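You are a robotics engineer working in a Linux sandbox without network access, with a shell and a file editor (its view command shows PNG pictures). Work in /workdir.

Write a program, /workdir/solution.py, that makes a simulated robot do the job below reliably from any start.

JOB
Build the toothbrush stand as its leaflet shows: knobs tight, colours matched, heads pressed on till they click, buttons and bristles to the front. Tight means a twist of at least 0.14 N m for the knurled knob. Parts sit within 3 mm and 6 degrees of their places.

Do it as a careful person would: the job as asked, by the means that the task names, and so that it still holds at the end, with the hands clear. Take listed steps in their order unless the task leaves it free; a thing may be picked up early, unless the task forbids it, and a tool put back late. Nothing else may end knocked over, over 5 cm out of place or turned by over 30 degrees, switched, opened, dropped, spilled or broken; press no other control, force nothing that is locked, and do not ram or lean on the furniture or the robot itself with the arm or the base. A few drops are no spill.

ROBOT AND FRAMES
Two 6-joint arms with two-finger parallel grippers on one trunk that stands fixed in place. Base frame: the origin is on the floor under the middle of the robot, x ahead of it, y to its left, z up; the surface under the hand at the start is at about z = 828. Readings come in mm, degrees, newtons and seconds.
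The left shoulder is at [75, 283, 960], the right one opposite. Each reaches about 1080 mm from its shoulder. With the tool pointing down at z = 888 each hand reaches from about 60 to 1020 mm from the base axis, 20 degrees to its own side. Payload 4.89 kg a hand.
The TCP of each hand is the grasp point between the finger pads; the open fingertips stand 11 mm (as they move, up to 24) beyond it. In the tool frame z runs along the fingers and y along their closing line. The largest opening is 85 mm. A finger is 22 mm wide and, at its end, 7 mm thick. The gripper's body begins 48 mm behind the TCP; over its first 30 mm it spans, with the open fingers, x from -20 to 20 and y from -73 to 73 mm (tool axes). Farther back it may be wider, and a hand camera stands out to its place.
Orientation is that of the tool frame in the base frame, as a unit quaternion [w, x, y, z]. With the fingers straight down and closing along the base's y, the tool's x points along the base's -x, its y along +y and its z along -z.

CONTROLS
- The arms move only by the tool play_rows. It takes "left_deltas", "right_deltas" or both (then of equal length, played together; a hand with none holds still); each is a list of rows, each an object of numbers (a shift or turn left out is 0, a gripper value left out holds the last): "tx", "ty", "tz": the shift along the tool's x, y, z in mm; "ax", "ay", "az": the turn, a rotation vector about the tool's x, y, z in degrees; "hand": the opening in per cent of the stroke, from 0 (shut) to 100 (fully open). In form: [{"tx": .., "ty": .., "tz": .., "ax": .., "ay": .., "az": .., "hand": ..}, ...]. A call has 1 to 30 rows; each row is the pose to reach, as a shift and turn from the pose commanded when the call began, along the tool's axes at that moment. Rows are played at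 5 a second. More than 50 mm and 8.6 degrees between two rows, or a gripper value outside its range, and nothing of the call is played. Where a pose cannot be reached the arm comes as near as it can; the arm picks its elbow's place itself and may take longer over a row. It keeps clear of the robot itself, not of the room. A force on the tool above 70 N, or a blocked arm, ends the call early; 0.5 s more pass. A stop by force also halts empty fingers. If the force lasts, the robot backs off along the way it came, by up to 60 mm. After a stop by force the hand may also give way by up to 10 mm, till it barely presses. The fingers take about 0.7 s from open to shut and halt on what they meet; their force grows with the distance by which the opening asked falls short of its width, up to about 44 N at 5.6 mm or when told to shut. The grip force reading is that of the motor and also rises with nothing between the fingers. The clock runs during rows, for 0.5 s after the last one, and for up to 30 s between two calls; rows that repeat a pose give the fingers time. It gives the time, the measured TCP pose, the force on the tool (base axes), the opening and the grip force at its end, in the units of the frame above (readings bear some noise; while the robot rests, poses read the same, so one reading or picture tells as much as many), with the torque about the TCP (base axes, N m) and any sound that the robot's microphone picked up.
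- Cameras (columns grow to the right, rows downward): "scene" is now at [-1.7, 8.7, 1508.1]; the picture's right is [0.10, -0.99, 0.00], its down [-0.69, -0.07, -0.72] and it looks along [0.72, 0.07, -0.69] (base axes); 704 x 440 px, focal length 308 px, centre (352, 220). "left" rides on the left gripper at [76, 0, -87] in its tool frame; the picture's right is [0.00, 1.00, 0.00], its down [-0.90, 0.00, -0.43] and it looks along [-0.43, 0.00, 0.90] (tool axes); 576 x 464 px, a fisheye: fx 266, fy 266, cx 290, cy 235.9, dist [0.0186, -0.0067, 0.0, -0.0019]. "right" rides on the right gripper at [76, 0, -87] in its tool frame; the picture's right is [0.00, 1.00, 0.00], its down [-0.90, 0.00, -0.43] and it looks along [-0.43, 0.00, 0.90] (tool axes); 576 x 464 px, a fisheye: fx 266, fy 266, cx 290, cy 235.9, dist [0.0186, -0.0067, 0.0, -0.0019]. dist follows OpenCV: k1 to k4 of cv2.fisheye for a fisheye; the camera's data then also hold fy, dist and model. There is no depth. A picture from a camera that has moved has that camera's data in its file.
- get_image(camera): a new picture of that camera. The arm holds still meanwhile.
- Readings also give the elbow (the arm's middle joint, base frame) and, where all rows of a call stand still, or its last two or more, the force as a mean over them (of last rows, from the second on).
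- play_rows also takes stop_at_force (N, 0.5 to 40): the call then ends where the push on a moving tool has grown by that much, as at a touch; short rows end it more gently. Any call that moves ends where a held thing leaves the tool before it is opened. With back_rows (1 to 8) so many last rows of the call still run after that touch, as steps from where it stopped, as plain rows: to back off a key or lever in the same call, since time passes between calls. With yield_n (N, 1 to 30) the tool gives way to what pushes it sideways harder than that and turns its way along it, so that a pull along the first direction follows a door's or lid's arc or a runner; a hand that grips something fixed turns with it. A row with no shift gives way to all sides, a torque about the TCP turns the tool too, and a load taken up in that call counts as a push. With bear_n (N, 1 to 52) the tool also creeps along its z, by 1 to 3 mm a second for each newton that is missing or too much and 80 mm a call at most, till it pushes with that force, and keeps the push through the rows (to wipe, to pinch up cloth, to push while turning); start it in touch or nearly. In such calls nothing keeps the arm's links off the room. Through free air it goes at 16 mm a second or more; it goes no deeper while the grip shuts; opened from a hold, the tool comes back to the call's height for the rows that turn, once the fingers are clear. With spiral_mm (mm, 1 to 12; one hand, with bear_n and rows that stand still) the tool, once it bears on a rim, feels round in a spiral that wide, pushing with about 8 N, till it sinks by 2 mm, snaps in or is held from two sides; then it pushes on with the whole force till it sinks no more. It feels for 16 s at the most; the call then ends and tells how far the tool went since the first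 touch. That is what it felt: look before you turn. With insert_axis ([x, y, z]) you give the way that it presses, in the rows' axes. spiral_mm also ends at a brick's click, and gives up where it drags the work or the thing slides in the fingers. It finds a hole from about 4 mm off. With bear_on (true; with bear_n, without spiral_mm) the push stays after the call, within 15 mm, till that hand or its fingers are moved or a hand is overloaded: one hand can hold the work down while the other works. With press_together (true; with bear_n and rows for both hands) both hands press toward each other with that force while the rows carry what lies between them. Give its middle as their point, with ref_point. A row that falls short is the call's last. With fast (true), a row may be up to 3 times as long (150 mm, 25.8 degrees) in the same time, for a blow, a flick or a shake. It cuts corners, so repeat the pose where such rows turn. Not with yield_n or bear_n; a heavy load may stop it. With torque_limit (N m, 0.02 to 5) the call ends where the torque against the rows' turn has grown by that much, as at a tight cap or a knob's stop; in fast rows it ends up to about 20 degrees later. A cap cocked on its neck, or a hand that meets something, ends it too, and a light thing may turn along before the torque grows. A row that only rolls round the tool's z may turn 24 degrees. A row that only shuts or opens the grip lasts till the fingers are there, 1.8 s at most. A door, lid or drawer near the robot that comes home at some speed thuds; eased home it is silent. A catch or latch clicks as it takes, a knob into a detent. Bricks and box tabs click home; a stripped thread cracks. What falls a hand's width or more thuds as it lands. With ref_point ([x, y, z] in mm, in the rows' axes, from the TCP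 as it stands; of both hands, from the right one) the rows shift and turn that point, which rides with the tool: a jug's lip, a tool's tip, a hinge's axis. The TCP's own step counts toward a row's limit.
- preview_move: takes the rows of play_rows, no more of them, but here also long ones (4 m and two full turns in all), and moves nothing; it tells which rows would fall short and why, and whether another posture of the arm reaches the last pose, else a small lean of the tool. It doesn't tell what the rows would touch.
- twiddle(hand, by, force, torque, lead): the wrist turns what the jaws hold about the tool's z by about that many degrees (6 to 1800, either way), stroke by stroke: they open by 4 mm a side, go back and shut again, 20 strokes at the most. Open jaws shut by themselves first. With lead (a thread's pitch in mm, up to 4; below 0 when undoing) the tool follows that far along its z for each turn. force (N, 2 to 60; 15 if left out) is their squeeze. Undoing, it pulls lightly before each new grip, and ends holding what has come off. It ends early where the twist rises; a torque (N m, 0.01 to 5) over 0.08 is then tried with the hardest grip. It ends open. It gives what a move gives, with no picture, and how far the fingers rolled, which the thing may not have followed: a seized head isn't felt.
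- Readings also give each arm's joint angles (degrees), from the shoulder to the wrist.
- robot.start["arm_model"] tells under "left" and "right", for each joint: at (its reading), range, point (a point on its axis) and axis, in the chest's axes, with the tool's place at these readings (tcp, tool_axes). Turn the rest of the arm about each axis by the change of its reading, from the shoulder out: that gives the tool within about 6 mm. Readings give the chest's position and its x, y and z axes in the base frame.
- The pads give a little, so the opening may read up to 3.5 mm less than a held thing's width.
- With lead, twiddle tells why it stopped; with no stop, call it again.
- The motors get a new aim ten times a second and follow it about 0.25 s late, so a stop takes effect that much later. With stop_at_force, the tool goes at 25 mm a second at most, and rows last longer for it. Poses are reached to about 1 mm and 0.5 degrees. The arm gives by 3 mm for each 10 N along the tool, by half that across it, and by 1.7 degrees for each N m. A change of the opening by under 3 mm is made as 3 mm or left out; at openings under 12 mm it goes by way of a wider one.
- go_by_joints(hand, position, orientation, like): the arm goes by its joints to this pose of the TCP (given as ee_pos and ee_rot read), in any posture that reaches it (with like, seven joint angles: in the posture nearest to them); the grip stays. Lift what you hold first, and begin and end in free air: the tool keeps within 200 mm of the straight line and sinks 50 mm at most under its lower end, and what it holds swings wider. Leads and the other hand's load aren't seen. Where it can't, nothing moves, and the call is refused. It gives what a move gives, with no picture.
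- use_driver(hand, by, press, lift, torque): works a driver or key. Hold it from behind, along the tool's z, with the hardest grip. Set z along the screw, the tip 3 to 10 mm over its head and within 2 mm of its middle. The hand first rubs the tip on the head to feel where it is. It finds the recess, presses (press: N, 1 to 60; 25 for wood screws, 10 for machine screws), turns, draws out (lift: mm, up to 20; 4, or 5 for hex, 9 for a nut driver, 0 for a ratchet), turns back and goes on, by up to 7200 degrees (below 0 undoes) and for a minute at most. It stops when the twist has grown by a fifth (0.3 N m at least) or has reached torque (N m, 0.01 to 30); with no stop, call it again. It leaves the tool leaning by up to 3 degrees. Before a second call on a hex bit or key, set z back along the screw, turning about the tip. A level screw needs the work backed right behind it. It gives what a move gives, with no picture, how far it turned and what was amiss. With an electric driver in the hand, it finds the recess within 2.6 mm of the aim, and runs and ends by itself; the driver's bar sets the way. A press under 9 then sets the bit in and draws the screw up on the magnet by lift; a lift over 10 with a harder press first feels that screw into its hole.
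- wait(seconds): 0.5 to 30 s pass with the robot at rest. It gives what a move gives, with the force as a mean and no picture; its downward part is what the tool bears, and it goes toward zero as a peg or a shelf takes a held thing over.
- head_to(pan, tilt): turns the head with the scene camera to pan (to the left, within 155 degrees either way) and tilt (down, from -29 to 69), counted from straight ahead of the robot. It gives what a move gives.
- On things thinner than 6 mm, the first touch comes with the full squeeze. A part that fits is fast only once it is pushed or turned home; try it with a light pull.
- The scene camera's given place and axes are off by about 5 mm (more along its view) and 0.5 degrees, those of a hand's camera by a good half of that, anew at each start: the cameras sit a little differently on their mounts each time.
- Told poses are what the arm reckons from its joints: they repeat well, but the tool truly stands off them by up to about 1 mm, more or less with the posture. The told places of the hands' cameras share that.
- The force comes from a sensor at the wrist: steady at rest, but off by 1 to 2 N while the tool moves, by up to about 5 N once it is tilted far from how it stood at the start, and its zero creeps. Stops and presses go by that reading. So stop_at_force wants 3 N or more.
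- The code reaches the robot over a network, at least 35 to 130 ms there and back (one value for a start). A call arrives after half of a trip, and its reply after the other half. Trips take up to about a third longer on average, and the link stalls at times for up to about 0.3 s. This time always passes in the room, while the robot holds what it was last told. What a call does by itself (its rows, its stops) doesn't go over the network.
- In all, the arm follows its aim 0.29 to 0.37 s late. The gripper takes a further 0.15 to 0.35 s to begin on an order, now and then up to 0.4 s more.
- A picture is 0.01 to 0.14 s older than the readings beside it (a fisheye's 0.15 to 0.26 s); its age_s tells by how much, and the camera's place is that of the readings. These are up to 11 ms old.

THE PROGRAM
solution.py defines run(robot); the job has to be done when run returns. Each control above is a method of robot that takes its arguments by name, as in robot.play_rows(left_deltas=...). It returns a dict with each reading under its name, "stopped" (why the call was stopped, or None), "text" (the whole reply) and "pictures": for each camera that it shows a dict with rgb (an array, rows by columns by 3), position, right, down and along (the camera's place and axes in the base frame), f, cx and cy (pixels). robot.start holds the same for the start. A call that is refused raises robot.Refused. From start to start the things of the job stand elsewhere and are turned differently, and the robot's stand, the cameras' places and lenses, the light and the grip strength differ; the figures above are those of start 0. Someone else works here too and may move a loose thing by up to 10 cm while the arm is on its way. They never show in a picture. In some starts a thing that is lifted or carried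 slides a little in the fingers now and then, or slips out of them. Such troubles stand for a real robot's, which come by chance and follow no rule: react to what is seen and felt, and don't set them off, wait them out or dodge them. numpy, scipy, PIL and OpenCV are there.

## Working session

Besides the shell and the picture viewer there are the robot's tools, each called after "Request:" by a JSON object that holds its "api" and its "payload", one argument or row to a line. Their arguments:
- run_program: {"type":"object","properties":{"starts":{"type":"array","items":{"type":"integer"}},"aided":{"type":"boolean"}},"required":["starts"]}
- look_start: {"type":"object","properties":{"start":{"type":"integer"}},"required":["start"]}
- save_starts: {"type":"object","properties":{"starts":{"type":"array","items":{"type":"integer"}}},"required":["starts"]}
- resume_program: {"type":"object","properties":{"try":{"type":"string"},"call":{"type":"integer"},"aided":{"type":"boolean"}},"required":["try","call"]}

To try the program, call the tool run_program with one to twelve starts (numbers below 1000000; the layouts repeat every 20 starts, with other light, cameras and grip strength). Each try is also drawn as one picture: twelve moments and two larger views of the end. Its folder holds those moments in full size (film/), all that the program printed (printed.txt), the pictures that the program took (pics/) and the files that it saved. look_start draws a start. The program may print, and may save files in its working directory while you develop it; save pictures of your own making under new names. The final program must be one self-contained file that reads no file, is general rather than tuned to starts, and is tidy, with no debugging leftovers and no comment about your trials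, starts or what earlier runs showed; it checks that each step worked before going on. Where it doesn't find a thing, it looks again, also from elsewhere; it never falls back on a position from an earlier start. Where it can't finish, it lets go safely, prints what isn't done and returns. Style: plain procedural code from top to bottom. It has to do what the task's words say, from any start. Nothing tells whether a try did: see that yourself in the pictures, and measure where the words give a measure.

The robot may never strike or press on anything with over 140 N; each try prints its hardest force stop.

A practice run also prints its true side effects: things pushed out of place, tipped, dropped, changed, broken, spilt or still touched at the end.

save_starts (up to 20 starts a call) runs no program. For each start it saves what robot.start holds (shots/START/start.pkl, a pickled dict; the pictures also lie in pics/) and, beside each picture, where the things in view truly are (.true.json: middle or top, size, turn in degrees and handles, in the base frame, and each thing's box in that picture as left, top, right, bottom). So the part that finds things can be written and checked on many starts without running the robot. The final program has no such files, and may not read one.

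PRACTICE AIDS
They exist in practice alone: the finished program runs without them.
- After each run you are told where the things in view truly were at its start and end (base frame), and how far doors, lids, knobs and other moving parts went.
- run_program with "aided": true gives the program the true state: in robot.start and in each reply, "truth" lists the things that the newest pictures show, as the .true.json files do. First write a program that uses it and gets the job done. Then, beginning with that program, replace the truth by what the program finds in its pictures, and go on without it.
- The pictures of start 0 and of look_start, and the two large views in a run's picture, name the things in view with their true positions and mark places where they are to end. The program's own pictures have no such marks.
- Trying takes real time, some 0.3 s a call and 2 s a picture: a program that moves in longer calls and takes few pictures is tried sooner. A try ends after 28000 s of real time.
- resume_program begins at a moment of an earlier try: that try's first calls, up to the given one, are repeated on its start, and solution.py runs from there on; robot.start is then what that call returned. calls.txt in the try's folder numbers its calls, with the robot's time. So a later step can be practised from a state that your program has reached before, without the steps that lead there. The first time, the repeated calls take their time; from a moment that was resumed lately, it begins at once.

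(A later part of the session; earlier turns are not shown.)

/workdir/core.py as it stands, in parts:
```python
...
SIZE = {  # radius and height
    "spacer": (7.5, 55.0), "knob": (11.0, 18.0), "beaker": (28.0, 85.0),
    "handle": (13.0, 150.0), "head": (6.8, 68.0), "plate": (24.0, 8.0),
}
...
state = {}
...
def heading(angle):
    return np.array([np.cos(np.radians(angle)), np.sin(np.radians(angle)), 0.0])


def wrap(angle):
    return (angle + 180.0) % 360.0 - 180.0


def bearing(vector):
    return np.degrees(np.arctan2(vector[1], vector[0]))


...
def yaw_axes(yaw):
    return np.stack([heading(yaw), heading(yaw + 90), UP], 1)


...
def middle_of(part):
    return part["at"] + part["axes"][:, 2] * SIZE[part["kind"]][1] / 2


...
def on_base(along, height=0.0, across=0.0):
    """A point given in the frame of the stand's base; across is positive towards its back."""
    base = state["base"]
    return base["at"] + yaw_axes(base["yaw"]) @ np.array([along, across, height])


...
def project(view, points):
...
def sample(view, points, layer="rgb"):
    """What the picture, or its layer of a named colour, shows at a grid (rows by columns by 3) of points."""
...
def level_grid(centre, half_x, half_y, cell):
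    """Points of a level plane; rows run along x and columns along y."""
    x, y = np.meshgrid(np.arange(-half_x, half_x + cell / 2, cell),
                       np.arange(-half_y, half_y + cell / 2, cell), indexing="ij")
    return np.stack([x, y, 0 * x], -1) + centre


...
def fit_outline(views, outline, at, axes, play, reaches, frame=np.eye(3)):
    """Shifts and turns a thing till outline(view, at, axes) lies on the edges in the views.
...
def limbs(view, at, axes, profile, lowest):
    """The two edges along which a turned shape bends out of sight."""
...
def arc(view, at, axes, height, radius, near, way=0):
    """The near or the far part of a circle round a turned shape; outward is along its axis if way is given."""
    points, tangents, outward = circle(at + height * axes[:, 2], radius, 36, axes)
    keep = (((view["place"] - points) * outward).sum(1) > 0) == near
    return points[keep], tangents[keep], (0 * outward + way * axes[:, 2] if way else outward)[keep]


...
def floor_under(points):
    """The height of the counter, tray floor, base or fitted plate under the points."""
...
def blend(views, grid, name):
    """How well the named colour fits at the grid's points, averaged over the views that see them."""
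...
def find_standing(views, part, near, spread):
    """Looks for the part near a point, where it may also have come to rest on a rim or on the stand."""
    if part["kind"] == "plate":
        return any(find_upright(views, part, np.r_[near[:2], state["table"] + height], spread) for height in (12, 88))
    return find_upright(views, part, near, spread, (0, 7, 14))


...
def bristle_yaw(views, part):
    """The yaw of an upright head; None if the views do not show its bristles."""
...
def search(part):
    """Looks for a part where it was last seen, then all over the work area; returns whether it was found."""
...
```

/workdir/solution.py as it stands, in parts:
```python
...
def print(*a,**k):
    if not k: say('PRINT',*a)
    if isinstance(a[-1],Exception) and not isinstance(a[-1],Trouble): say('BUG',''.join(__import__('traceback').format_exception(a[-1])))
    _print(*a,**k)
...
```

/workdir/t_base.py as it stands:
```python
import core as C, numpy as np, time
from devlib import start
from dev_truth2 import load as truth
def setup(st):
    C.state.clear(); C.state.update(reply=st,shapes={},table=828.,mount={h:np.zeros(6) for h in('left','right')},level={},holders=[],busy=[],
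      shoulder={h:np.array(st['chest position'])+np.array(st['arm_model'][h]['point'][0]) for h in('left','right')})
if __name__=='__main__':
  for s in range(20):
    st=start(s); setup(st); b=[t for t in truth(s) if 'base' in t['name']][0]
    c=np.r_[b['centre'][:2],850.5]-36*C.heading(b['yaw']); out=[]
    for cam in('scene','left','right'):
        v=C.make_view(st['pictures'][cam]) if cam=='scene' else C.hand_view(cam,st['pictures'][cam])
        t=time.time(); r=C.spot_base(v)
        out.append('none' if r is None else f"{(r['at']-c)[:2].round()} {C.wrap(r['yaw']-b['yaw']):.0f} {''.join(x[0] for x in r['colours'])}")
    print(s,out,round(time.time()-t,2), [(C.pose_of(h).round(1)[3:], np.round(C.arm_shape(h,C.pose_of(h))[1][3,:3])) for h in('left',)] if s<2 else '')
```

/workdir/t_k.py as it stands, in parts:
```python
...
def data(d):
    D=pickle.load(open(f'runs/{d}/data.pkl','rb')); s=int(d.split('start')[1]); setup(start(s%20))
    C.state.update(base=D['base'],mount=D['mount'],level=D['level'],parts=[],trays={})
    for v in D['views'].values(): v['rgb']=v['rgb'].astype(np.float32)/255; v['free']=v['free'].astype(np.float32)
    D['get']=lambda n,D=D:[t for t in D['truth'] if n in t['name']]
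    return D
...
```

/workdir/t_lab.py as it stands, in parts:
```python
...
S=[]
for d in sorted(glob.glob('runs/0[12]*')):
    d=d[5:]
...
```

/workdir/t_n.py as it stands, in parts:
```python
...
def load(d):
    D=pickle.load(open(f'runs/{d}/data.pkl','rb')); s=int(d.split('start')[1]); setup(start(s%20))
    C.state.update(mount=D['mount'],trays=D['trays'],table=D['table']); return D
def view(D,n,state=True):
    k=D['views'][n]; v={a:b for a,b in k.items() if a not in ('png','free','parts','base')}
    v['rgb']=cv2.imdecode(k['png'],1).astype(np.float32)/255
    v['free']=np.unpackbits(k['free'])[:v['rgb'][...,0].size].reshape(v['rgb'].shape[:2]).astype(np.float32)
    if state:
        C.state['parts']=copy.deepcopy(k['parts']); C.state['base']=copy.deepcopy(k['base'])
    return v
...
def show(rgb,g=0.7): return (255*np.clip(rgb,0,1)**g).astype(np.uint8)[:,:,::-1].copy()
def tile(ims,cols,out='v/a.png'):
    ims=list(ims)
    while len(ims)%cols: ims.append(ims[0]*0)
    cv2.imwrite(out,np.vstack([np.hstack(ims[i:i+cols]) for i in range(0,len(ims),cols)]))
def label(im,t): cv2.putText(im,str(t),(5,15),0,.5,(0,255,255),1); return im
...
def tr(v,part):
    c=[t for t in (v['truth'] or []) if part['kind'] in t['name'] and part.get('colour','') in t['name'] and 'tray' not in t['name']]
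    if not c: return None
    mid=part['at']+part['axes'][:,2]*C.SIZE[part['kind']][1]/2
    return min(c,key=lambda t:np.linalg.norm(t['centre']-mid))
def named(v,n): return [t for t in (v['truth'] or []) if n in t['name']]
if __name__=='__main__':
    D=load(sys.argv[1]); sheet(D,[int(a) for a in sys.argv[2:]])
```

```bash
cd /workdir; for s in 119 120; do echo == $s; awk '/INSTALL spacer/,/INSTALL beaker/' runs/027_start$s/out.txt | grep -v "^ *[0-9.]* *> \|poise\| stand " | cut -c1-175 | head -48; done
```

```text
== 119
  83.9 INSTALL spacer -106.0 cpu 6
  83.9  plan ('left', [653.0, 288.0, 879.0, 0.0, 0.0], 0, [752.0, 228.0, 851.0], 0)
  87.8  find spacer True [652.1, 287.6, 832.1] err [-0.9, 0.6, 0.6] yaw -64.0 lean 0.0/0 0.96(46) v24
  87.8  find beaker True [714.2, 377.8, 832.1] err [0.2, 1.8, 0.6] yaw 179.0 lean 0.0/0 0.73(33) v24
  92.6  took True [652.3, 287.5, 879.9, -0.0, 0.1] F=[0.1, -0.4, 0.5] op=16.1
  99.2 DROPPED spacer [723.4, 245.8, 994.4, 0.0, 0.1] F=[-0.3, 0.1, 0.4] op=0.0 [([675.0, 286.0, 847.0], -176.0, 106), ([646.0, 400.0, 859.0], 180.0, 0)]
  99.2   ! travel dev drop 
  99.2 PRINT Mishap: dev drop
  99.2 RECOVER [723.4, 245.8, 994.4, 0.0, 0.1] F=[-0.3, 0.1, 0.4] op=0.0
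 113.1  inspect spacer True True [-0.2, 0.9, 0.0] err [76.9, -56.8, 31.1] yaw 87.5 lean 0.0/106 z -0.1 0.35(51) v27
 113.1 INSTALL spacer 106.0 cpu 7
 113.1  plan ('left', [645.0, 401.0, 879.0, -0.0, 0.0], 0, [758.0, 16.0, 851.0], 0)
 116.3  find spacer True [644.9, 400.3, 832.1] err [-1.1, 0.3, 0.6] yaw 90.0 lean 0.0/0 0.98(47) 0.49(21) v28
 116.3  find beaker True [713.7, 376.0, 832.1] err [-0.3, -0.0, 0.6] yaw 179.0 lean 0.0/0 0.82(37) v28
 121.5  took True [645.3, 400.4, 879.3, 0.0, -0.2] F=[-0.1, -0.8, 0.9] op=14.8
 132.5  grip [0.6, 0.4, 46.6] err [-0.3, 0.3, 0.9] yaw 90.0 lean 0.2/0 0.84(31) 0.84(32) 0.28(10) 0.29(11) 0.92(34) v29
 138.2  down 4 N left 3.0 [757.3, 15.6, 897.1, 0.0, -0.3] F=[0.1, -0.2, 1.0] op=14.8
 141.7  inspect spacer True True [-0.3, -0.1, 0.0] err [-0.8, 0.2, 1.1] yaw 91.4 lean 0.0/0 z -0.2 0.75(36) v30
 141.7 INSTALL plate 0.0 cpu 8
 141.7  plan ('left', [780.0, 460.0, 869.0, -86.0, 0.0], -89, [755.0, 122.0, 906.0], 0)
 146.8  find plate True [783.1, 415.1, 846.8] err [-0.9, 0.1, 0.8] yaw 0.2 lean 0.0/0 0.75(129) v31
 146.8  find beaker False [713.7, 376.0, 832.1] err [-0.3, -0.0, 0.6] yaw 179.0 lean 0.0/0  v31
 152.2  took True [779.9, 459.3, 869.3, -86.0, 0.0] F=[-0.4, -0.4, 0.1] op=48.1
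 160.5 DROPPED plate [738.2, 330.7, 977.4, -87.0, 0.1] F=[-0.5, 0.4, 0.6] op=0.0 [([789.0, 335.0, 851.0], -76.0, 178)]
 160.5   ! travel dev drop 
 160.5 PRINT Mishap: dev drop
 160.5 RECOVER [738.2, 330.7, 977.4, -87.0, 0.1] F=[-0.5, 0.4, 0.6] op=0.0
 177.8  find plate True [788.0, 335.9, 847.7] err [-0.9, 1.1, 0.7] yaw -0.2 lean 2.4/178 0.74(419) v34
 198.9  find plate True [788.0, 335.6, 847.2] err [-1.0, 0.8, 0.2] yaw -0.2 lean 2.3/178 0.76(716) v39
 198.9  examined True err [-1.0, 0.8, 0.2] yaw -0.2 lean 2.3/178 [0.0, 0.04, 1.0]
 198.9  plan ('left', [788.0, 334.0, 870.0, -76.0, 8.0], -89, [755.0, 122.0, 906.0], 0)
 208.3  took True [787.9, 334.2, 869.8, -76.3, 7.7] F=[-0.8, -0.2, 0.2] op=48.1
 217.1  grip [-1.6, -0.3, 22.8] err [-1.0, 0.4, -0.0] yaw -0.2 lean 0.3/180 0.55(87) v40
 224.1  down 3 N left 0.0 [755.5, 120.2, 941.8, -88.8, 9.8] F=[-0.5, 0.0, -0.2] op=48.1
 224.1  grip [-1.6, -0.1, 23.0] err [-0.6, 0.5, -0.2] yaw 0.3 lean 0.3/180 0.91(141) v41
 226.0  down 4 N left 1.4 [755.6, 120.3, 926.9, -88.9, 9.4] F=[-0.7, 0.6, 2.7] op=48.1
 228.9  inspect plate False False [-0.2, -0.1, -1.6] err [-0.5, 0.5, 8.9] yaw 0.2 lean 0.7/174 z -10.0 0.86(155) v42
 228.9 PRINT Mishap: the plate is not seen to be home
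 228.9 RECOVER [756.0, 120.0, 973.8, -88.9, 9.9] F=[-0.3, -0.4, -0.1] op=66.3
 244.3  inspect plate False False [0.5, 0.1, -1.6] err [-0.5, 0.5, 8.9] yaw 0.2 lean 0.7/174 z -9.7 0.87(488) v45
 255.0  find plate False 0.0  0.09(49) v48
 255.0  find plate True [755.4, 122.0, 895.6] err [-0.6, 0.4, 0.6] yaw 0.5 lean 5.5/174 0.89(500) v48
 275.8  find plate False [755.4, 122.0, 895.6] err [-0.6, 0.4, 0.6] yaw 0.5 lean 5.5/174 0.10(81) v53
 275.8  find plate False [755.4, 122.0, 895.6] err [-0.6, 0.4, 0.6] yaw 0.5 lean 5.5/174 0.04(35) v53
 275.8  lying plate False [755.4, 122.0, 895.6]  err [-0.6, 0.4, 0.6] yaw 0.5 lean 5.5/174  v53
 275.8  examined False err [-0.6, 0.4, 0.6] yaw 0.5 lean 5.5/174 [0.01, 0.1, 1.0]
 275.8  lying plate False [755.4, 122.0, 895.6]  err [-0.6, 0.4, 0.6] yaw 0.5 lean 5.5/174  v53
 288.8  find plate False 0.0  0.11(59) v56
== 120
  79.4 INSTALL spacer -106.0 cpu 6
  79.4  plan ('left', [650.0, 509.0, 879.0, -60.0, 0.0], -30, [650.0, 220.0, 850.0], 0)
  83.3  find spacer True [649.9, 508.3, 831.7] err [-0.1, -0.7, 0.2] yaw 70.0 lean 0.0/0 0.96(46) v24
  83.3  find beaker False [631.8, 307.4, 831.7] err [-0.2, 0.4, 0.2] yaw 122.0 lean 0.0/0  v24
  88.1  took True [649.9, 508.5, 878.9, -59.8, 0.4] F=[-0.2, 0.1, -0.1] op=15.6
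  94.4 DROPPED spacer [649.7, 422.3, 954.8, -50.8, 0.5] F=[-0.3, 0.1, 0.0] op=0.0 [([649.0, 438.0, 859.0], -119.0, 0), ([627.0, 396.0, 859.0], 177.0, 0)]
  94.4   ! travel dev drop 
  94.4 PRINT Mishap: dev drop
  94.4 RECOVER [649.7, 422.3, 954.8, -50.8, 0.5] F=[-0.3, 0.1, 0.0] op=0.0
 110.0  find spacer True [649.6, 437.7, 831.7] err [0.6, -0.3, 0.2] yaw 38.0 lean 0.0/0 0.79(114) 0.87(125) 0.26(38) 0.90(129) 0.23(33) 0.19(28) v27
 131.3  find spacer True [649.4, 438.1, 831.7] err [0.4, 0.1, 0.2] yaw 38.0 lean 0.0/0 0.82(198) 0.23(55) 0.26(62) 0.38(92) 0.22(52) 0.28(66) v32
 131.3  examined True err [0.4, 0.1, 0.2] yaw 38.0 lean 0.0/0 [0.0, -0.0, 1.0]
 131.3  plan ('left', [649.0, 438.0, 879.0, 9.0, 0.0], 0, [650.0, 220.0, 850.0], 0)
 142.6  took True [649.4, 437.6, 878.9, 8.9, 0.0] F=[-0.4, 0.7, 0.7] op=14.9
 150.9  grip [-0.3, -0.3, 45.4] err [-0.3, -0.4, 1.0] yaw 44.2 lean 0.4/0 0.94(34) 0.27(10) 0.19(7) 0.24(9) 0.97(35) v33
 153.2  down 4 N left 78.5 [649.3, 219.5, 971.1, 0.1, -0.2] F=[-0.2, 0.4, -0.2] op=14.9
 154.3  grip [-0.6, -0.4, 45.6] err [-0.5, 0.2, 1.5] yaw 44.2 lean 0.3/0 0.92(33) 0.81(30) 0.26(10) 0.29(11) 0.92(33) v34
 156.7  down 4 N left 78.2 [649.1, 220.5, 970.9, 0.1, -0.2] F=[-0.2, 0.0, -0.7] op=14.9
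 159.9  down 4 N left 79.1 [651.1, 220.7, 971.8, -0.5, 0.2] F=[-0.4, -0.1, 0.7] op=14.9
 166.3  down 4 N left 4.2 [647.6, 220.3, 896.9, 0.1, -0.2] F=[-0.1, 0.0, 0.7] op=14.9
 169.8  inspect spacer True True [-0.7, 0.3, 0.0] err [-0.2, 0.2, 0.7] yaw 47.8 lean 0.0/0 z -0.6 0.75(36) v35
 169.8 INSTALL spacer 106.0 cpu 10
 169.8  plan ('left', [626.0, 396.0, 879.0, -30.0, 0.0], -30, [664.0, 8.0, 850.0], 0)
 172.6  find spacer True [626.2, 395.8, 831.7] err [-0.8, -0.2, 0.2] yaw 93.0 lean 0.0/0 0.96(46) 0.51(18) 0.58(28) v36
 172.6  find beaker False [631.8, 307.4, 831.7] err [-0.2, 0.4, 0.2] yaw 122.0 lean 0.0/0  v36
 177.5  took True [626.3, 395.4, 879.0, -29.7, -0.0] F=[-0.1, 0.6, 0.4] op=16.1
 187.7 DROPPED spacer [693.8, 46.9, 961.4, -30.1, -0.0] F=[0.1, 0.4, 0.0] op=0.0 [([649.0, 220.0, 877.0], -134.0, 0), ([694.0, 73.0, 877.0], -173.0, 0)]
 187.7   ! travel dev drop 
 187.7 PRINT Mishap: dev drop
 187.7 RECOVER [693.8, 46.9, 961.4, -30.1, -0.0] F=[0.1, 0.4, 0.0] op=0.0
 201.1  inspect spacer True True [-1.0, -2.1, 0.0] err [-31.1, -66.3, 0.7] yaw 86.8 lean 0.0/0 z 0.3 0.35(50) v39
 201.1 INSTALL plate 0.0 cpu 11
 201.1  plan ('left', [743.0, 390.0, 868.0, 86.0, 0.0], 94, [657.0, 115.0, 905.0], 0)
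 206.9  find plate True [742.4, 390.4, 846.5] err [0.4, 0.4, 0.5] yaw 0.2 lean 0.0/0 0.95(179) v40
 206.9  find beaker True [630.7, 307.5, 831.7] err [-1.3, 0.5, 0.2] yaw 122.0 lean 0.0/0 0.82(59) v40
 211.7  took True [742.6, 389.9, 869.1, 86.0, -0.3] F=[-0.5, 0.2, 0.6] op=48.0
 222.8  grip [-0.4, 0.1, 22.8] err [-0.3, 0.1, 0.0] yaw 0.1 lean 0.4/0 0.64(105) v41
 227.2  down 3 N left -0.4 [656.7, 113.6, 941.0, 93.4, -0.2] F=[0.2, 0.0, 0.0] op=48.0
 227.2  grip [-0.2, 0.2, 23.1] err [-0.5, -0.1, -0.1] yaw -0.4 lean 0.6/0 0.86(142) v42
 229.0  down 4 N left 1.2 [656.8, 113.4, 926.4, 93.4, -0.8] F=[-0.5, -0.5, 1.9] op=48.0
 231.8  inspect plate False False [-0.0, -0.3, -1.8] err [0.6, -0.1, 7.3] yaw 0.6 lean 0.7/5 z -9.5 0.86(161) v43
 231.8 PRINT Mishap: the plate is not seen to be home
 231.8 RECOVER [656.7, 113.8, 973.9, 93.4, -0.3] F=[-0.2, -0.5, -0.3] op=66.5
 246.1  inspect plate False False [-0.1, -0.3, -1.8] err [0.6, -0.1, 7.3] yaw 0.6 lean 0.7/5 z -9.3 0.88(499) v46
 256.2  find plate False 0.0  0.11(61) v49
 256.2  find plate True [656.7, 114.5, 895.6] err [0.8, 0.1, -0.4] yaw 0.5 lean 5.6/5 0.87(490) v49
 276.3  find plate False [656.7, 114.5, 895.6] err [0.8, 0.1, -0.4] yaw 0.5 lean 5.6/5 0.14(130) v54
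 276.3  find plate False [656.7, 114.5, 895.6] err [0.8, 0.1, -0.4] yaw 0.5 lean 5.6/5 0.05(51) v54
```

```bash
cd /workdir && grep -h " inspect " runs/0{19,2[0-7]}*/out.txt | python3 -c "
import sys,re,collections,numpy as np
R=collections.defaultdict(list)
for l in sys.stdin:
    m=re.search(r'inspect (?:\w+ )?(spacer|plate|knob|handle|head|beaker) (True|False) \w+ \[.*?\] (?:err \[(.*?)\])?.* ([01]\.\d\d)\(\d+\) v\d+',l)
    if m:
        e=np.linalg.norm(eval(m[3])) if m[3] else 99
        R[m[1],m[2],bool(e<6)].append(float(m[4]))
for k in sorted(R): print(k,len(R[k]),sorted(R[k])[:9], '..',sorted(R[k])[-3:])
"; echo == 121; awk '/INSTALL spacer/,/END/' runs/027_start121/out.txt | grep -v "^ *[0-9.]* *> \|poise\| stand \|False 0.0" | cut -c1-165 | head -50
```

```text
('beaker', 'False', False) 2 [0.14, 0.15] .. [0.14, 0.15]
('beaker', 'True', True) 20 [0.52, 0.55, 0.55, 0.55, 0.56, 0.57, 0.59, 0.6, 0.6] .. [0.73, 0.78, 0.81]
('handle', 'True', True) 76 [0.55, 0.59, 0.59, 0.61, 0.63, 0.63, 0.64, 0.64, 0.64] .. [0.93, 0.93, 0.93]
('head', 'False', False) 1 [0.0] .. [0.0]
('head', 'True', True) 70 [0.44, 0.48, 0.56, 0.58, 0.67, 0.67, 0.7, 0.7, 0.72] .. [1.0, 1.0, 1.0]
('knob', 'False', False) 3 [0.0, 0.0, 0.24] .. [0.0, 0.0, 0.24]
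('plate', 'False', False) 4 [0.86, 0.86, 0.87, 0.88] .. [0.86, 0.87, 0.88]
('plate', 'True', True) 20 [0.68, 0.76, 0.81, 0.82, 0.82, 0.84, 0.85, 0.85, 0.85] .. [0.9, 0.93, 0.95]
('spacer', 'False', False) 1 [0.24] .. [0.24]
('spacer', 'False', True) 1 [0.42] .. [0.42]
('spacer', 'True', False) 3 [0.35, 0.35, 0.73] .. [0.35, 0.35, 0.73]
('spacer', 'True', True) 60 [0.33, 0.42, 0.44, 0.44, 0.46, 0.46, 0.48, 0.5, 0.5] .. [0.83, 0.83, 0.9]
== 121
  80.9 INSTALL spacer -106.0 cpu 6
  80.9  plan ('left', [712.0, 416.0, 879.0, 0.0, 0.0], 0, [719.0, 164.0, 851.0], 0)
  84.4  find spacer True [712.5, 416.2, 832.3] err [0.5, 0.2, 0.8] yaw -79.0 lean 0.0/0 0.92(44) 0.50(24) 0.28(13) v24
  84.4  find beaker True [684.6, 264.3, 832.3] err [0.6, -0.7, 0.8] yaw -145.0 lean 0.0/0 0.59(54) v24
  89.1  took True [713.1, 416.6, 879.5, 0.1, -0.3] F=[-0.1, -0.2, 0.6] op=15.6
  98.4  grip [0.8, 0.2, 46.1] err [-0.1, -0.2, 2.1] yaw -80.5 lean 0.2/0 0.85(33) 0.83(35) 0.22(9) 0.18(7) 0.97(39) v25
 103.9  down 4 N left 3.9 [719.9, 164.0, 897.8, 0.1, -0.3] F=[-1.1, 0.3, 1.3] op=15.6
 107.3  inspect spacer True True [-0.1, -0.3, 0.0] err [-0.2, -0.1, 1.3] yaw -89.3 lean 0.0/0 z 0.2 0.58(28) v26
 107.3 INSTALL spacer 106.0 cpu 7
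 107.3  plan ('left', [699.0, 336.0, 879.0, 45.0, 0.0], 30, [688.0, -46.0, 851.0], 0)
 110.5  find spacer True [705.3, 359.1, 832.3] err [6.3, 23.1, 0.8] yaw -69.0 lean 0.0/0 0.60(29) 0.79(38) 0.48(23) v27
 110.5  find beaker True [684.6, 265.2, 832.3] err [0.6, 0.2, 0.8] yaw -145.0 lean 0.0/0 0.86(74) v27
 110.5  took False [699.1, 336.7, 929.0, 44.9, 0.0] F=[-0.2, -0.1, 0.4] op=34.0
 110.5  plan ('left', [705.0, 359.0, 879.0, -0.0, 0.0], 0, [688.0, -46.0, 851.0], 0)
 113.8  find spacer True [702.2, 376.7, 832.3] err [3.2, 40.7, 0.8] yaw -69.0 lean 0.0/0 0.45(20) 0.62(28) v28
 113.8  find beaker True [685.2, 264.5, 832.3] err [1.2, -0.5, 0.8] yaw -145.0 lean 0.0/0 0.63(57) v28
 113.8  took False [705.5, 358.8, 929.2, 0.2, -0.1] F=[0.2, 0.0, 0.3] op=34.0
 113.8  plan ('left', [702.0, 377.0, 879.0, -0.0, 0.0], 0, [688.0, -46.0, 851.0], 0)
 115.1  find spacer True [701.4, 380.6, 832.3] err [2.4, 44.6, 0.8] yaw -69.0 lean 0.0/0 0.52(25) v29
 115.1  find beaker True [685.0, 264.4, 832.3] err [1.0, -0.6, 0.8] yaw -145.0 lean 0.0/0 0.61(56) v29
 120.2   ! take the fingers missed the spacer 
 120.2 PRINT Mishap: the fingers missed the spacer
 120.2 RECOVER [701.5, 380.9, 879.8, 0.2, -0.1] F=[0.0, 0.2, 0.3] op=0.0
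 135.0  find spacer True [699.0, 335.9, 832.3] err [-0.0, -0.1, 0.8] yaw -69.0 lean 0.0/0 0.80(115) 0.23(33) 0.41(59) 0.36(52) 0.21(30) 0.17(25) v32
 155.8  find spacer True [699.5, 336.2, 832.3] err [0.5, 0.2, 0.8] yaw -69.0 lean 0.0/0 0.81(194) 0.33(80) v37
 155.8  examined True err [0.5, 0.2, 0.8] yaw -69.0 lean 0.0/0 [-0.0, 0.0, 1.0]
 155.8  plan ('left', [700.0, 336.0, 879.0, 45.0, 0.0], 30, [688.0, -46.0, 851.0], 0)
 167.0  took True [699.6, 336.4, 880.1, 45.1, 0.0] F=[-0.3, 0.2, 1.4] op=16.0
 174.6 DROPPED spacer [780.4, 240.5, 932.7, 41.3, -0.2] F=[-0.8, 0.7, 0.1] op=0.0 [([862.0, 256.0, 835.0], -105.0, 90), ([719.0, 164.0, 877.0], -9.0, 0)]
 174.6   ! travel dev drop 
 174.6 PRINT Mishap: dev drop
 174.6 RECOVER [780.4, 240.5, 932.7, 41.3, -0.2] F=[-0.8, 0.7, 0.1] op=0.0
 320.8 INSTALL beaker 159.0 cpu 34
 320.8  plan ('left', [685.0, 264.0, 905.0, 30.0, 0.0], 30, [681.0, -98.0, 851.0], 0)
 328.7  find beaker True [684.7, 265.0, 832.3] err [0.7, 0.0, 0.8] yaw -145.0 lean 0.0/0 0.96(86) v71
 334.4  took True [684.9, 264.8, 905.7, 30.0, -0.0] F=[-0.7, -0.2, 0.6] op=54.8
 344.4 DROPPED beaker [660.4, -78.3, 1023.0, 30.0, 0.0] F=[-0.4, 0.0, 0.4] op=0.0 [([640.0, -254.0, 28.0], -65.0, 90)]
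 344.4   ! travel dev drop 
 344.4 PRINT Mishap: dev drop
 344.4 RECOVER [660.4, -78.3, 1023.0, 30.0, 0.0] F=[-0.4, 0.0, 0.4] op=0.0
 359.7  inspect beaker False False [-20.1, 20.0, 98.8] err [21.4, 173.7, 964.1] yaw -25.0 lean 0.0/90 z -0.8 0.15(41) v74
 497.6 PRINT Not done: spacer, plate, knob, knob, blue handle, pink handle, green handle, orange handle, blue head, pink head, green head, orange head, beaker
 497.6 END
```

```bash
cd /workdir && awk '/INSTALL spacer/,/END/' runs/027_start118/out.txt | grep "INSTALL\|DROPPED\|Mishap\|examined\|plan \|facing\|inspect.*head\|lying.*True" | cut -c1-190 | sed 's/F=\[[^]]*\] op=0.0//' | head -80
```

```text
  80.4 INSTALL spacer 106.0 cpu 6
  80.4  plan ('left', [681.0, 365.0, 879.0, 0.0, 0.0], 0, [716.0, 45.0, 850.0], 0)
  95.2 DROPPED spacer [694.6, 233.3, 931.9, 0.1, -0.1]  [([639.0, 404.0, 859.0], -44.0, 0), ([692.0, 275.0, 859.0], 51.0, 0)]
  95.2 PRINT Mishap: dev drop
 130.2  examined True err [-0.5, -0.8, 0.2] yaw -141.0 lean 0.0/0 [0.0, -0.0, 1.0]
 130.2  plan ('left', [691.0, 274.0, 879.0, -0.0, 0.0], 0, [716.0, 45.0, 850.0], 0)
 156.1 INSTALL spacer -106.0 cpu 9
 156.1  plan ('left', [638.0, 404.0, 879.0, 15.0, -10.0], -30, [754.0, -163.0, 850.0], 0)
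 174.9 DROPPED spacer [703.4, 82.6, 992.9, -10.3, -10.0]  [([700.0, 102.0, 877.0], -47.0, 0), ([717.0, 45.0, 877.0], 46.0, 0)]
 174.9 PRINT Mishap: dev drop
 210.3  examined True err [-0.6, -0.7, 0.7] yaw -68.3 lean 0.0/0 [0.0, -0.0, 1.0]
 210.3  plan ('right', [699.0, 101.0, 897.0, -25.0, 0.0], -15, [754.0, -163.0, 850.0], 0)
 241.3 INSTALL plate 0.0 cpu 14
 241.3  plan ('left', [730.0, 296.0, 868.0, -95.0, -0.0], -80, [735.0, -59.0, 905.0], 0)
 256.4 PRINT Mishap: the left hand was stopped: stopped in row 6 (left hand): the held thing left the tool; the commanded pose is now the measured one
 294.4  examined True err [-0.5, -0.3, 0.6] yaw -0.4 lean 0.6/0 [0.01, 0.0, 1.0]
 294.4  plan ('left', [736.0, 341.0, 869.0, -95.0, -0.0], -80, [735.0, -59.0, 905.0], 0)
 321.9 INSTALL knob 106.0 cpu 18
 321.9  plan ('left', [667.0, 331.0, 859.0, -0.0, 0.0], 0, [716.0, 45.0, 919.0], 0)
 336.4 DROPPED knob [715.9, 235.3, 899.0, 0.3, -0.1]  [([613.0, 336.0, 841.0], -95.0, 0), ([716.0, 271.0, 841.0], -104.0, 0)]
 336.4 PRINT Mishap: dev drop
 373.0  examined True err [-0.4, -0.5, -0.3] yaw 14.0 lean 0.0/0 [0.0, 0.0, 1.0]
 373.0  plan ('left', [716.0, 270.0, 859.0, 45.0, 0.0], 30, [716.0, 45.0, 919.0], 0)
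 409.2 INSTALL orange handle 67.5 cpu 22
 409.2  plan ('right', [712.0, -315.0, 940.0, 86.0, 0.0], -80, [723.0, 7.0, 850.0], 0)
 430.9 DROPPED orange handle [655.7, -206.6, 1024.1, 30.7, 0.1]  [([655.0, -237.0, 907.0], -133.0, 0)]
 430.9 PRINT Mishap: dev drop
 466.7  examined True err [-0.9, -0.5, -0.3] yaw -1.0 lean 0.0/0 [0.0, 0.0, 1.0]
 466.7  plan ('right', [654.0, -237.0, 940.0, 46.0, 0.0], -80, [723.0, 7.0, 850.0], 0)
 503.7 INSTALL green handle 22.5 cpu 27
 503.7  plan ('right', [704.0, -439.0, 940.0, 86.0, 0.0], -80, [731.0, -38.0, 850.0], 0)
 522.2 DROPPED green handle [656.1, -361.1, 993.6, 54.8, 0.0]  [([657.0, -406.0, 907.0], -106.0, 0)]
 522.2 PRINT Mishap: dev drop
 558.9  examined True err [-1.2, -0.8, -0.3] yaw 0.5 lean 0.0/0 [0.0, 0.0, 1.0]
 558.9  plan ('right', [656.0, -407.0, 940.0, 75.0, 0.0], -80, [731.0, -38.0, 850.0], 0)
 598.9 INSTALL orange head 67.5 cpu 33
 598.9  plan ('right', [614.0, -371.0, 888.0, -4.0, 0.0], 190, [723.0, 7.0, 993.0], 0)
 618.5 DROPPED orange head [656.3, -279.4, 945.8, 42.8, 0.1]  [([659.0, -347.0, 839.0], -92.0, 90)]
 618.5 PRINT Mishap: dev drop
 633.5  lying orange head True [661.5, -311.8, 836.2] [-0.04, -1.0, 0.02] err [1.2, 1.2, -2.1] yaw 89.7 lean 88.8/90 0.84(146) 0.41(72) v93
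 654.7  lying orange head True [660.6, -312.0, 839.5] [-0.03, -1.0, 0.01] err [0.4, 1.1, 0.7] yaw 90.0 lean 89.5/90 0.86(148) 0.34(58) v98
 654.7  examined True err [0.4, 1.1, 0.7] yaw 90.0 lean 89.5/90 [-0.03, -1.0, 0.01]
 654.7  plan None
 654.7  plan None
 654.7  plan None
 654.7  plan ('right', [660.0, -333.0, 860.0, 88.0, -5.0], -30, [631.0, -18.0, 839.0], -90)
 687.6  lying orange head True [629.8, -18.2, 835.8] [-0.86, 0.5, 0.02] err [0.4, -4.2, 1.4] yaw 89.9 lean 89.0/90 0.93(162) 0.47(80) v101
 708.1  lying orange head True [629.4, -18.0, 836.0] [-0.86, 0.5, -0.02] err [0.1, -3.9, 0.5] yaw 89.7 lean 91.0/90 0.85(246) 0.40(116) v106
 708.1  examined True err [0.1, -3.9, 0.5] yaw 89.7 lean 91.0/90 [-0.86, 0.5, -0.02]
 708.1  plan ('right', [602.0, -2.0, 857.0, -30.0, -35.0], -60, [581.0, -1.0, 828.0], 0)
 763.5  facing None err [-1.7, -1.3, -0.3] yaw -111.0 lean 0.0/0
 763.5  examined True err [-1.7, -1.3, -0.3] yaw 98.7 lean 0.0/0 [0.0, -0.0, 1.0]
 763.5  plan ('right', [579.0, 2.0, 884.0, 120.0, 0.0], 10, [723.0, 7.0, 993.0], 0)
 792.0  inspect orange head True True [-0.7, -0.0, -13.0] err [-1.6, 0.6, 0.2] yaw 92.2 lean 0.1/2 z -13.5 0.86(49) v116
 792.0 INSTALL green head 22.5 cpu 47
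 792.0  plan ('left', [621.0, -247.0, 888.0, -4.0, 0.0], -170, [731.0, -38.0, 993.0], 0)
 814.3 DROPPED green head [685.0, -122.2, 967.5, -102.5, -0.2]  [([678.0, -137.0, 862.0], 177.0, 0)]
 814.3 PRINT Mishap: dev drop
 856.0  facing -179.40555963543915 err [-0.5, -2.8, -0.3] yaw 3.6 lean 0.0/0
 856.0  examined True err [-0.5, -2.8, -0.3] yaw 3.6 lean 0.0/0 [0.0, 0.0, 1.0]
 856.0  plan None
 856.0  plan None
 856.0  plan ('right', [678.0, -145.0, 884.0, 91.0, -10.0], 10, [731.0, -38.0, 993.0], 0)
 881.2  inspect green head True True [-1.5, 0.5, -13.0] err [-3.0, -1.0, 0.2] yaw 2.0 lean 0.1/1 z -15.4 0.96(55) v127
 881.2 INSTALL beaker 159.0 cpu 51
 881.2  plan ('right', [617.0, 245.0, 905.0, -30.0, 0.0], -60, [708.0, 97.0, 850.0], 0)
 897.7 DROPPED beaker [688.5, 129.6, 964.7, -53.0, -0.1]  [([663.0, 239.0, 860.0], 180.0, 90)]
 897.7 PRINT Mishap: dev drop
 927.3  lying beaker True [663.6, 281.2, 859.7] [-0.01, -1.0, 0.01] err [0.3, -0.3, 0.1] yaw 179.6 lean 89.5/90 0.80(223) 0.59(164) v134
 948.0  examined False err [0.3, -0.3, 0.1] yaw 179.6 lean 89.5/90 [-0.01, -1.0, 0.01]
 972.4  lying beaker True [663.4, 281.6, 859.6] [-0.0, -1.0, 0.01] err [0.3, 0.1, 0.1] yaw 179.8 lean 89.4/90 0.70(196) 0.70(195) v145
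 993.0  examined False err [0.3, 0.1, 0.1] yaw 179.8 lean 89.4/90 [-0.0, -1.0, 0.01]
```

```bash
cd /workdir && grep -n "v13[5-9] \|v13[5-9]$\|v150" runs/027_start118/out.txt | cut -c1-200; cat > t_y.py <<'EOF'
from t_n import *
ims=[]
D=load('027_start121')
for n in (27,28):
    v=view(D,n); g=C.level_grid(np.array([699,360,887.]),50,62,.4)[::-1,::-1]; ims.append(label(cv2.resize(show(C.sample(v,g)),(384,309)),f'121 v{n}'))
D=load('027_start118')
print([(n,D['views'][n]['tag']) for n in range(106,116)])
for n in range(110,115):
    v=view(D,n); c=C.project(v,np.array([581,0,880.])).astype(int); c=np.clip(c,(72,58),(504,406)); ims.append(label(cv2.resize(show(v['rgb'][c[1]-58:c[1]+58,c[0]-72:c[0]+72]),(384,309)),f'118 v{n}'))
for n in range(135,140): ims.append(label(cv2.resize(show(view(D,n)['rgb']),(384,309)),f'118 v{n}'))
tile(ims,4)
EOF
python3 t_y.py
```

```text
213: 948.0  find beaker False [663.6, 281.2, 859.7] err [0.3, -0.3, 0.1] yaw 179.6 lean 89.5/90  v139
214: 948.0  lying beaker False [663.6, 281.2, 859.7]  err [0.3, -0.3, 0.1] yaw 179.6 lean 89.5/90 0.11(52) 0.13(61) v139
220: 993.0  find beaker False [663.4, 281.6, 859.6] err [0.3, 0.1, 0.1] yaw 179.8 lean 89.4/90  v150
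221: 993.0  lying beaker False [663.4, 281.6, 859.6]  err [0.3, 0.1, 0.1] yaw 179.8 lean 89.4/90 0.08(39) 0.14(65) v150
[(106, 'look_around/examine'), (107, 'look_around/search'), (108, 'look_around/search'), (109, 'look_around/search'), (110, 'look_around/examine'), (111, 'look_around/examine'), (112, 'look_around/examine'), (113, 'look_around/examine'), (114, 'look_around/examine'), (115, 'hover/insert')]
```

View /workdir/v/a.png

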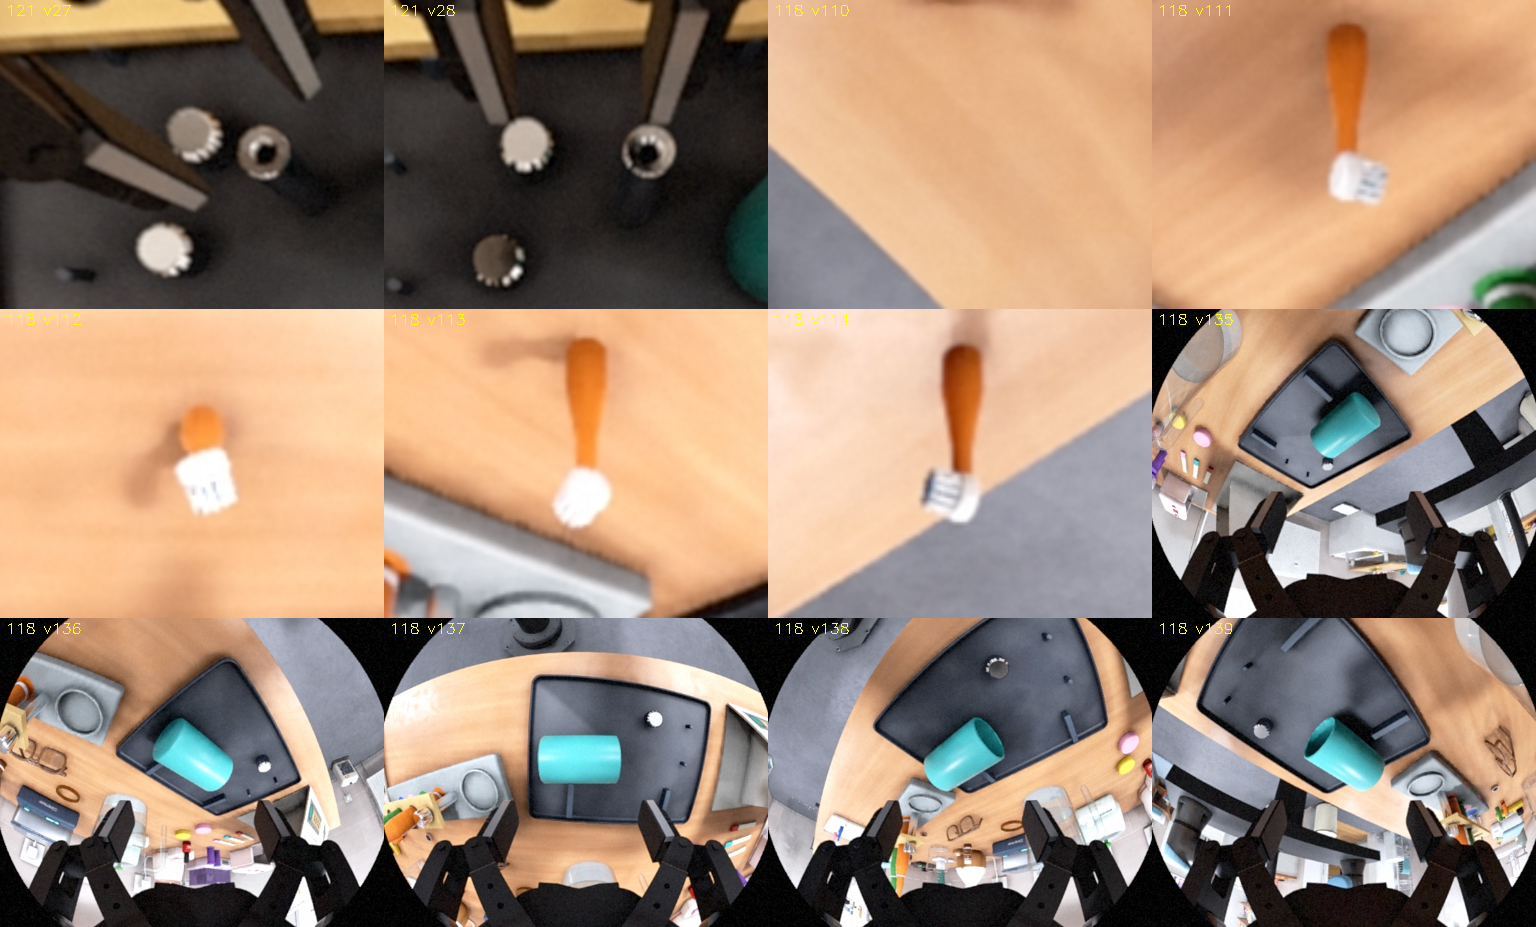

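```bash
cd /workdir && grep -h " find spacer True" runs/0{1[6-9],2[0-7]}*/out.txt | python3 -c "
import sys,re,numpy as np
T=[]
for l in sys.stdin:
    m=re.search(r'err (\[.*?\]).*?/\d+ (.*) v(\d+)',l)
    if m and int(m[3])>23 and np.linalg.norm(eval(m[1]))<4: T.append(max(map(float,re.findall(r'([01]\.\d\d)\(',m[2]))))
print(len(T),sorted(T)[:25])"
cat > t_y.py <<'EOF'
from t_n import *
import glob,os,itertools,multiprocessing as M
def brush_outline(view,at,axes):
    seen=view,at+axes@(0,Y0,61),axes[:,[0,2,1]]*(1,1,-1)
    return [C.limbs(*seen,((0,R),(L,R)),0)+(None,None), C.arc(*seen,L,R,unit_near(view,at,axes),1)+(None,None)]
def unit_near(view,at,axes): return (view['place']-at)@axes[:,1]>0
Y0,R,L=1.5,6.3,12.5
def edge_yaw(views,part):
    fits=[C.fit_outline(views,brush_outline,part['at'],C.yaw_axes(y),(1,1,1,0,0,12),(2,1.2)) for y in range(0,360,15)]
    best=max(fits,key=lambda f:f[3]); y=C.bearing(best[1][:,0])
    return y,best[3],max(f[3] for f in fits if abs(C.wrap(C.bearing(f[1][:,0])-y))>40)
def one(d):
    D=load(d); out=[]; V=D['views']; sets=[]
    if len(D['trays'])<2: return out
    n=0
    while n<len(V):
        if V[n]['tag']=='look_around/examine' and cur_kind(V[n])=='head':
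            m=n
            while m<len(V) and V[m]['tag']==V[n]['tag']: m+=1
            sets.append((list(range(n,m)),[V[n]['parts'][V[n]['part']]],'E')); n=m
        else: n+=1
    sets.append(([9,10,11],[p for p in V[23]['parts'] if p['kind']=='head' and 'at' in p][:1],'T'))
    for ns,ps,tag in sets:
        vs=[view(D,n) for n in ns]
        for p in ps:
            p=dict(p); t=tr(vs[-1],p)
            if t is None or t['tilt']>5: continue
            if tag=='E' and not C.find_standing(vs,p,C.middle_of(p),25): continue
            b=C.bristle_yaw(vs,p); y,c,c2=edge_yaw(vs,p)
            out.append((tag,d[4:],None if b is None else round(C.wrap(b-t['yaw'])),round(C.wrap(y-t['yaw'])),c,c2))
    return out
def cur_kind(k): return k['part'] is not None and k['parts'][k['part']]['kind']
if __name__=='__main__':
    ds=[d[5:] for d in sorted(glob.glob('runs/0[12]*')) if d[5:]>'012' and os.path.exists(d+'/data.pkl')]
    def safe(d):
        try: return one(d)
        except Exception as e: return []
    with M.Pool(2) as P: R_=sorted(sum(P.map(safe,ds),[]),key=lambda r:r[0])
    print(' '.join(f"{r[0]}{r[1][5:]}:{r[2]},{r[3]}({r[4]}/{r[5]})" for r in R_))
EOF
time python3 t_y.py
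```

```text
121 [0.42, 0.65, 0.66, 0.66, 0.67, 0.67, 0.67, 0.67, 0.68, 0.68, 0.68, 0.69, 0.69, 0.69, 0.69, 0.69, 0.69, 0.7, 0.7, 0.71, 0.71, 0.71, 0.71, 0.71, 0.71]
T18:0,-1(120/98) T5:-2,6(120/91) T26:-1,1(117/112) T29:0,33(108/101) T31:3,4(97/94) T34:1,-10(101/99) T33:-1,-20(106/96) T40:2,-1(107/91) T61:0,-69(111/109) T62:-1,11(116/99) T63:None,-10(109/96) T68:-2,-9(111/95) T70:-1,-15(116/100) T75:-2,6(117/98) T76:-2,34(104/96) T79:-1,28(113/112) T81:1,0(100/94) T83:-2,-2(111/97) T88:-5,-44(102/94) T90:-2,0(108/92) T95:-1,-1(115/98) T98:-3,-5(98/65) T100:2,-1(131/87) T102:0,2(116/87) T105:1,9(101/86) T106:None,-62(67/64) T104:0,5(110/89) T112:-3,-4(121/90) T113:-2,-3(114/102) T117:1,-6(115/104) T118:-1,-17(90/82) T119:-3,-7(122/93) T120:-2,8(114/90) T121:0,5(128/101)
real	0m5.556s
user	0m8.500s
sys	0m1.067s
```

```bash
cd /workdir && python3 - <<'EOF'
s=open('t_y.py').read()
s=s.replace("[V[n]['parts'][V[n]['part']]],'E')","[V[n]['part']],'E')").replace("[p for p in V[23]['parts'] if p['kind']=='head' and 'at' in p][:1]","[p for p in V[23]['parts'] if p['kind']=='head' and 'at' in p][:1]")
s=s.replace("p=dict(p); t=","p=C.state['parts'][p] if tag=='E' else dict(p); t=")
s=s.replace("y,c,c2=edge_yaw(vs,p)","y,c,c2=edge_yaw(vs,p); h,hc=hull_yaw(vs,p)").replace("c,c2))","c,c2,round(C.wrap(h-t['yaw'])),round(hc,2)))")
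s=s.replace("({r[4]}/{r[5]})","|{r[6]}({r[7]})")
s=s.replace("def one(d):",'''def hull_yaw(views,part):
    ways=np.array([C.heading(a) for a in range(0,360,2)])
    grid=part['at']+np.array([59,61,63])[:,None,None]*C.UP+8*ways
    white=np.array([np.where(C.sample(v,grid,'free')>.5,C.sample(v,grid).min(2),1) for v in views])
    w=white.mean(0).mean(0); m=w@ways/len(w)*2
    return C.bearing(m)+90,np.linalg.norm(m)/w.mean()
def one(d):''').replace("d[5:]>'012'","d[5:]>'008'")
open('t_y.py','w').write(s)
EOF
python3 t_y.py
```

```text
E5:-1,2|146(0.06) E95:-1,3|179(0.1) E98:0,-1|9(0.12) E118:None,-2|9(0.3) E118:4,-3|21(0.17) T0:0,-67|-177(0.18) T17:1,-5|179(0.15) T4:-2,-3|-177(0.08) T18:0,-1|170(0.18) T5:-2,6|174(0.13) T26:-1,1|-165(0.12) T29:0,33|177(0.14) T31:3,4|-179(0.18) T34:1,-10|178(0.14) T33:-1,-20|-177(0.14) T40:2,-1|-173(0.17) T61:0,-69|-169(0.1) T62:-1,11|-176(0.17) T63:None,-10|173(0.19) T68:-2,-9|-176(0.15) T70:-1,-15|-173(0.14) T75:-2,6|-176(0.16) T76:-2,34|-179(0.17) T79:-1,28|-171(0.1) T81:1,0|-175(0.15) T83:-2,-2|176(0.12) T88:-5,-44|-176(0.12) T90:-2,0|-170(0.15) T95:-1,-1|-180(0.15) T98:-3,-5|176(0.15) T100:2,-1|166(0.17) T102:0,2|-178(0.11) T105:1,9|178(0.1) T106:None,-62|-22(0.12) T104:0,5|174(0.19) T112:-3,-4|-170(0.09) T113:-2,-3|178(0.11) T117:1,-6|176(0.13) T118:-1,-17|180(0.13) T119:-3,-7|178(0.17) T120:-2,8|175(0.17) T121:0,5|171(0.12)
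```

```bash
cd /workdir && cat > t_y.py <<'EOF'
from t_n import *
import re,glob,os
for d in ['026_start107','026_start109','026_start110','026_start111','027_start121']:
    if not os.path.exists(f'runs/{d}/data.pkl'): print('none',d); continue
    D=load(d); V=[view(D,n) for n in list(range(9))+list(range(12,21))]; seen=set(); out=[]
    for l in open(f'runs/{d}/out.txt'):
        m=re.search(r' (find|lying) (spacer|knob) True (\[.*?\]) (\[.*?\])? ?(?:err (\[.*?\]))?',l)
        if m and float(l[:6])>85:
            at=np.array(eval(m[3])); ax=np.array(eval(m[4])) if m[1]=='lying' else C.UP; pts=at+np.outer((.5,.75),ax)*C.SIZE[m[2]][1]
            k=tuple(np.round(pts[0]/15))
            if k not in seen and C.floor_under(at)<829:
                seen.add(k); out.append(f"{m[2]} {np.round(pts[0]).astype(int)} {'true' if m[5] and np.linalg.norm(eval(m[5]))<8 else 'FALSE'} {C.blend(V,pts[None],'wood').mean():.2f}")
    print(d,out)
print(C.blend(V,np.array([[[862,256,835],[858,243,835.]]]),'wood'))
g=C.level_grid(C.on_base(36)*(1,1,0)+(60,0,836),220,480,1.5)[::-1,::-1]
tile([show(np.median([C.sample(v,g) for v in V[9:12]+V[-1:]],0)),np.repeat(255*C.blend(V,g,'wood')[...,None],3,2).astype(np.uint8)],2)
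EOF
python3 t_y.py
```

```text
none 026_start107
none 026_start109
none 026_start110
none 026_start111
027_start121 []
[[0.94284195 0.94166005]]
```

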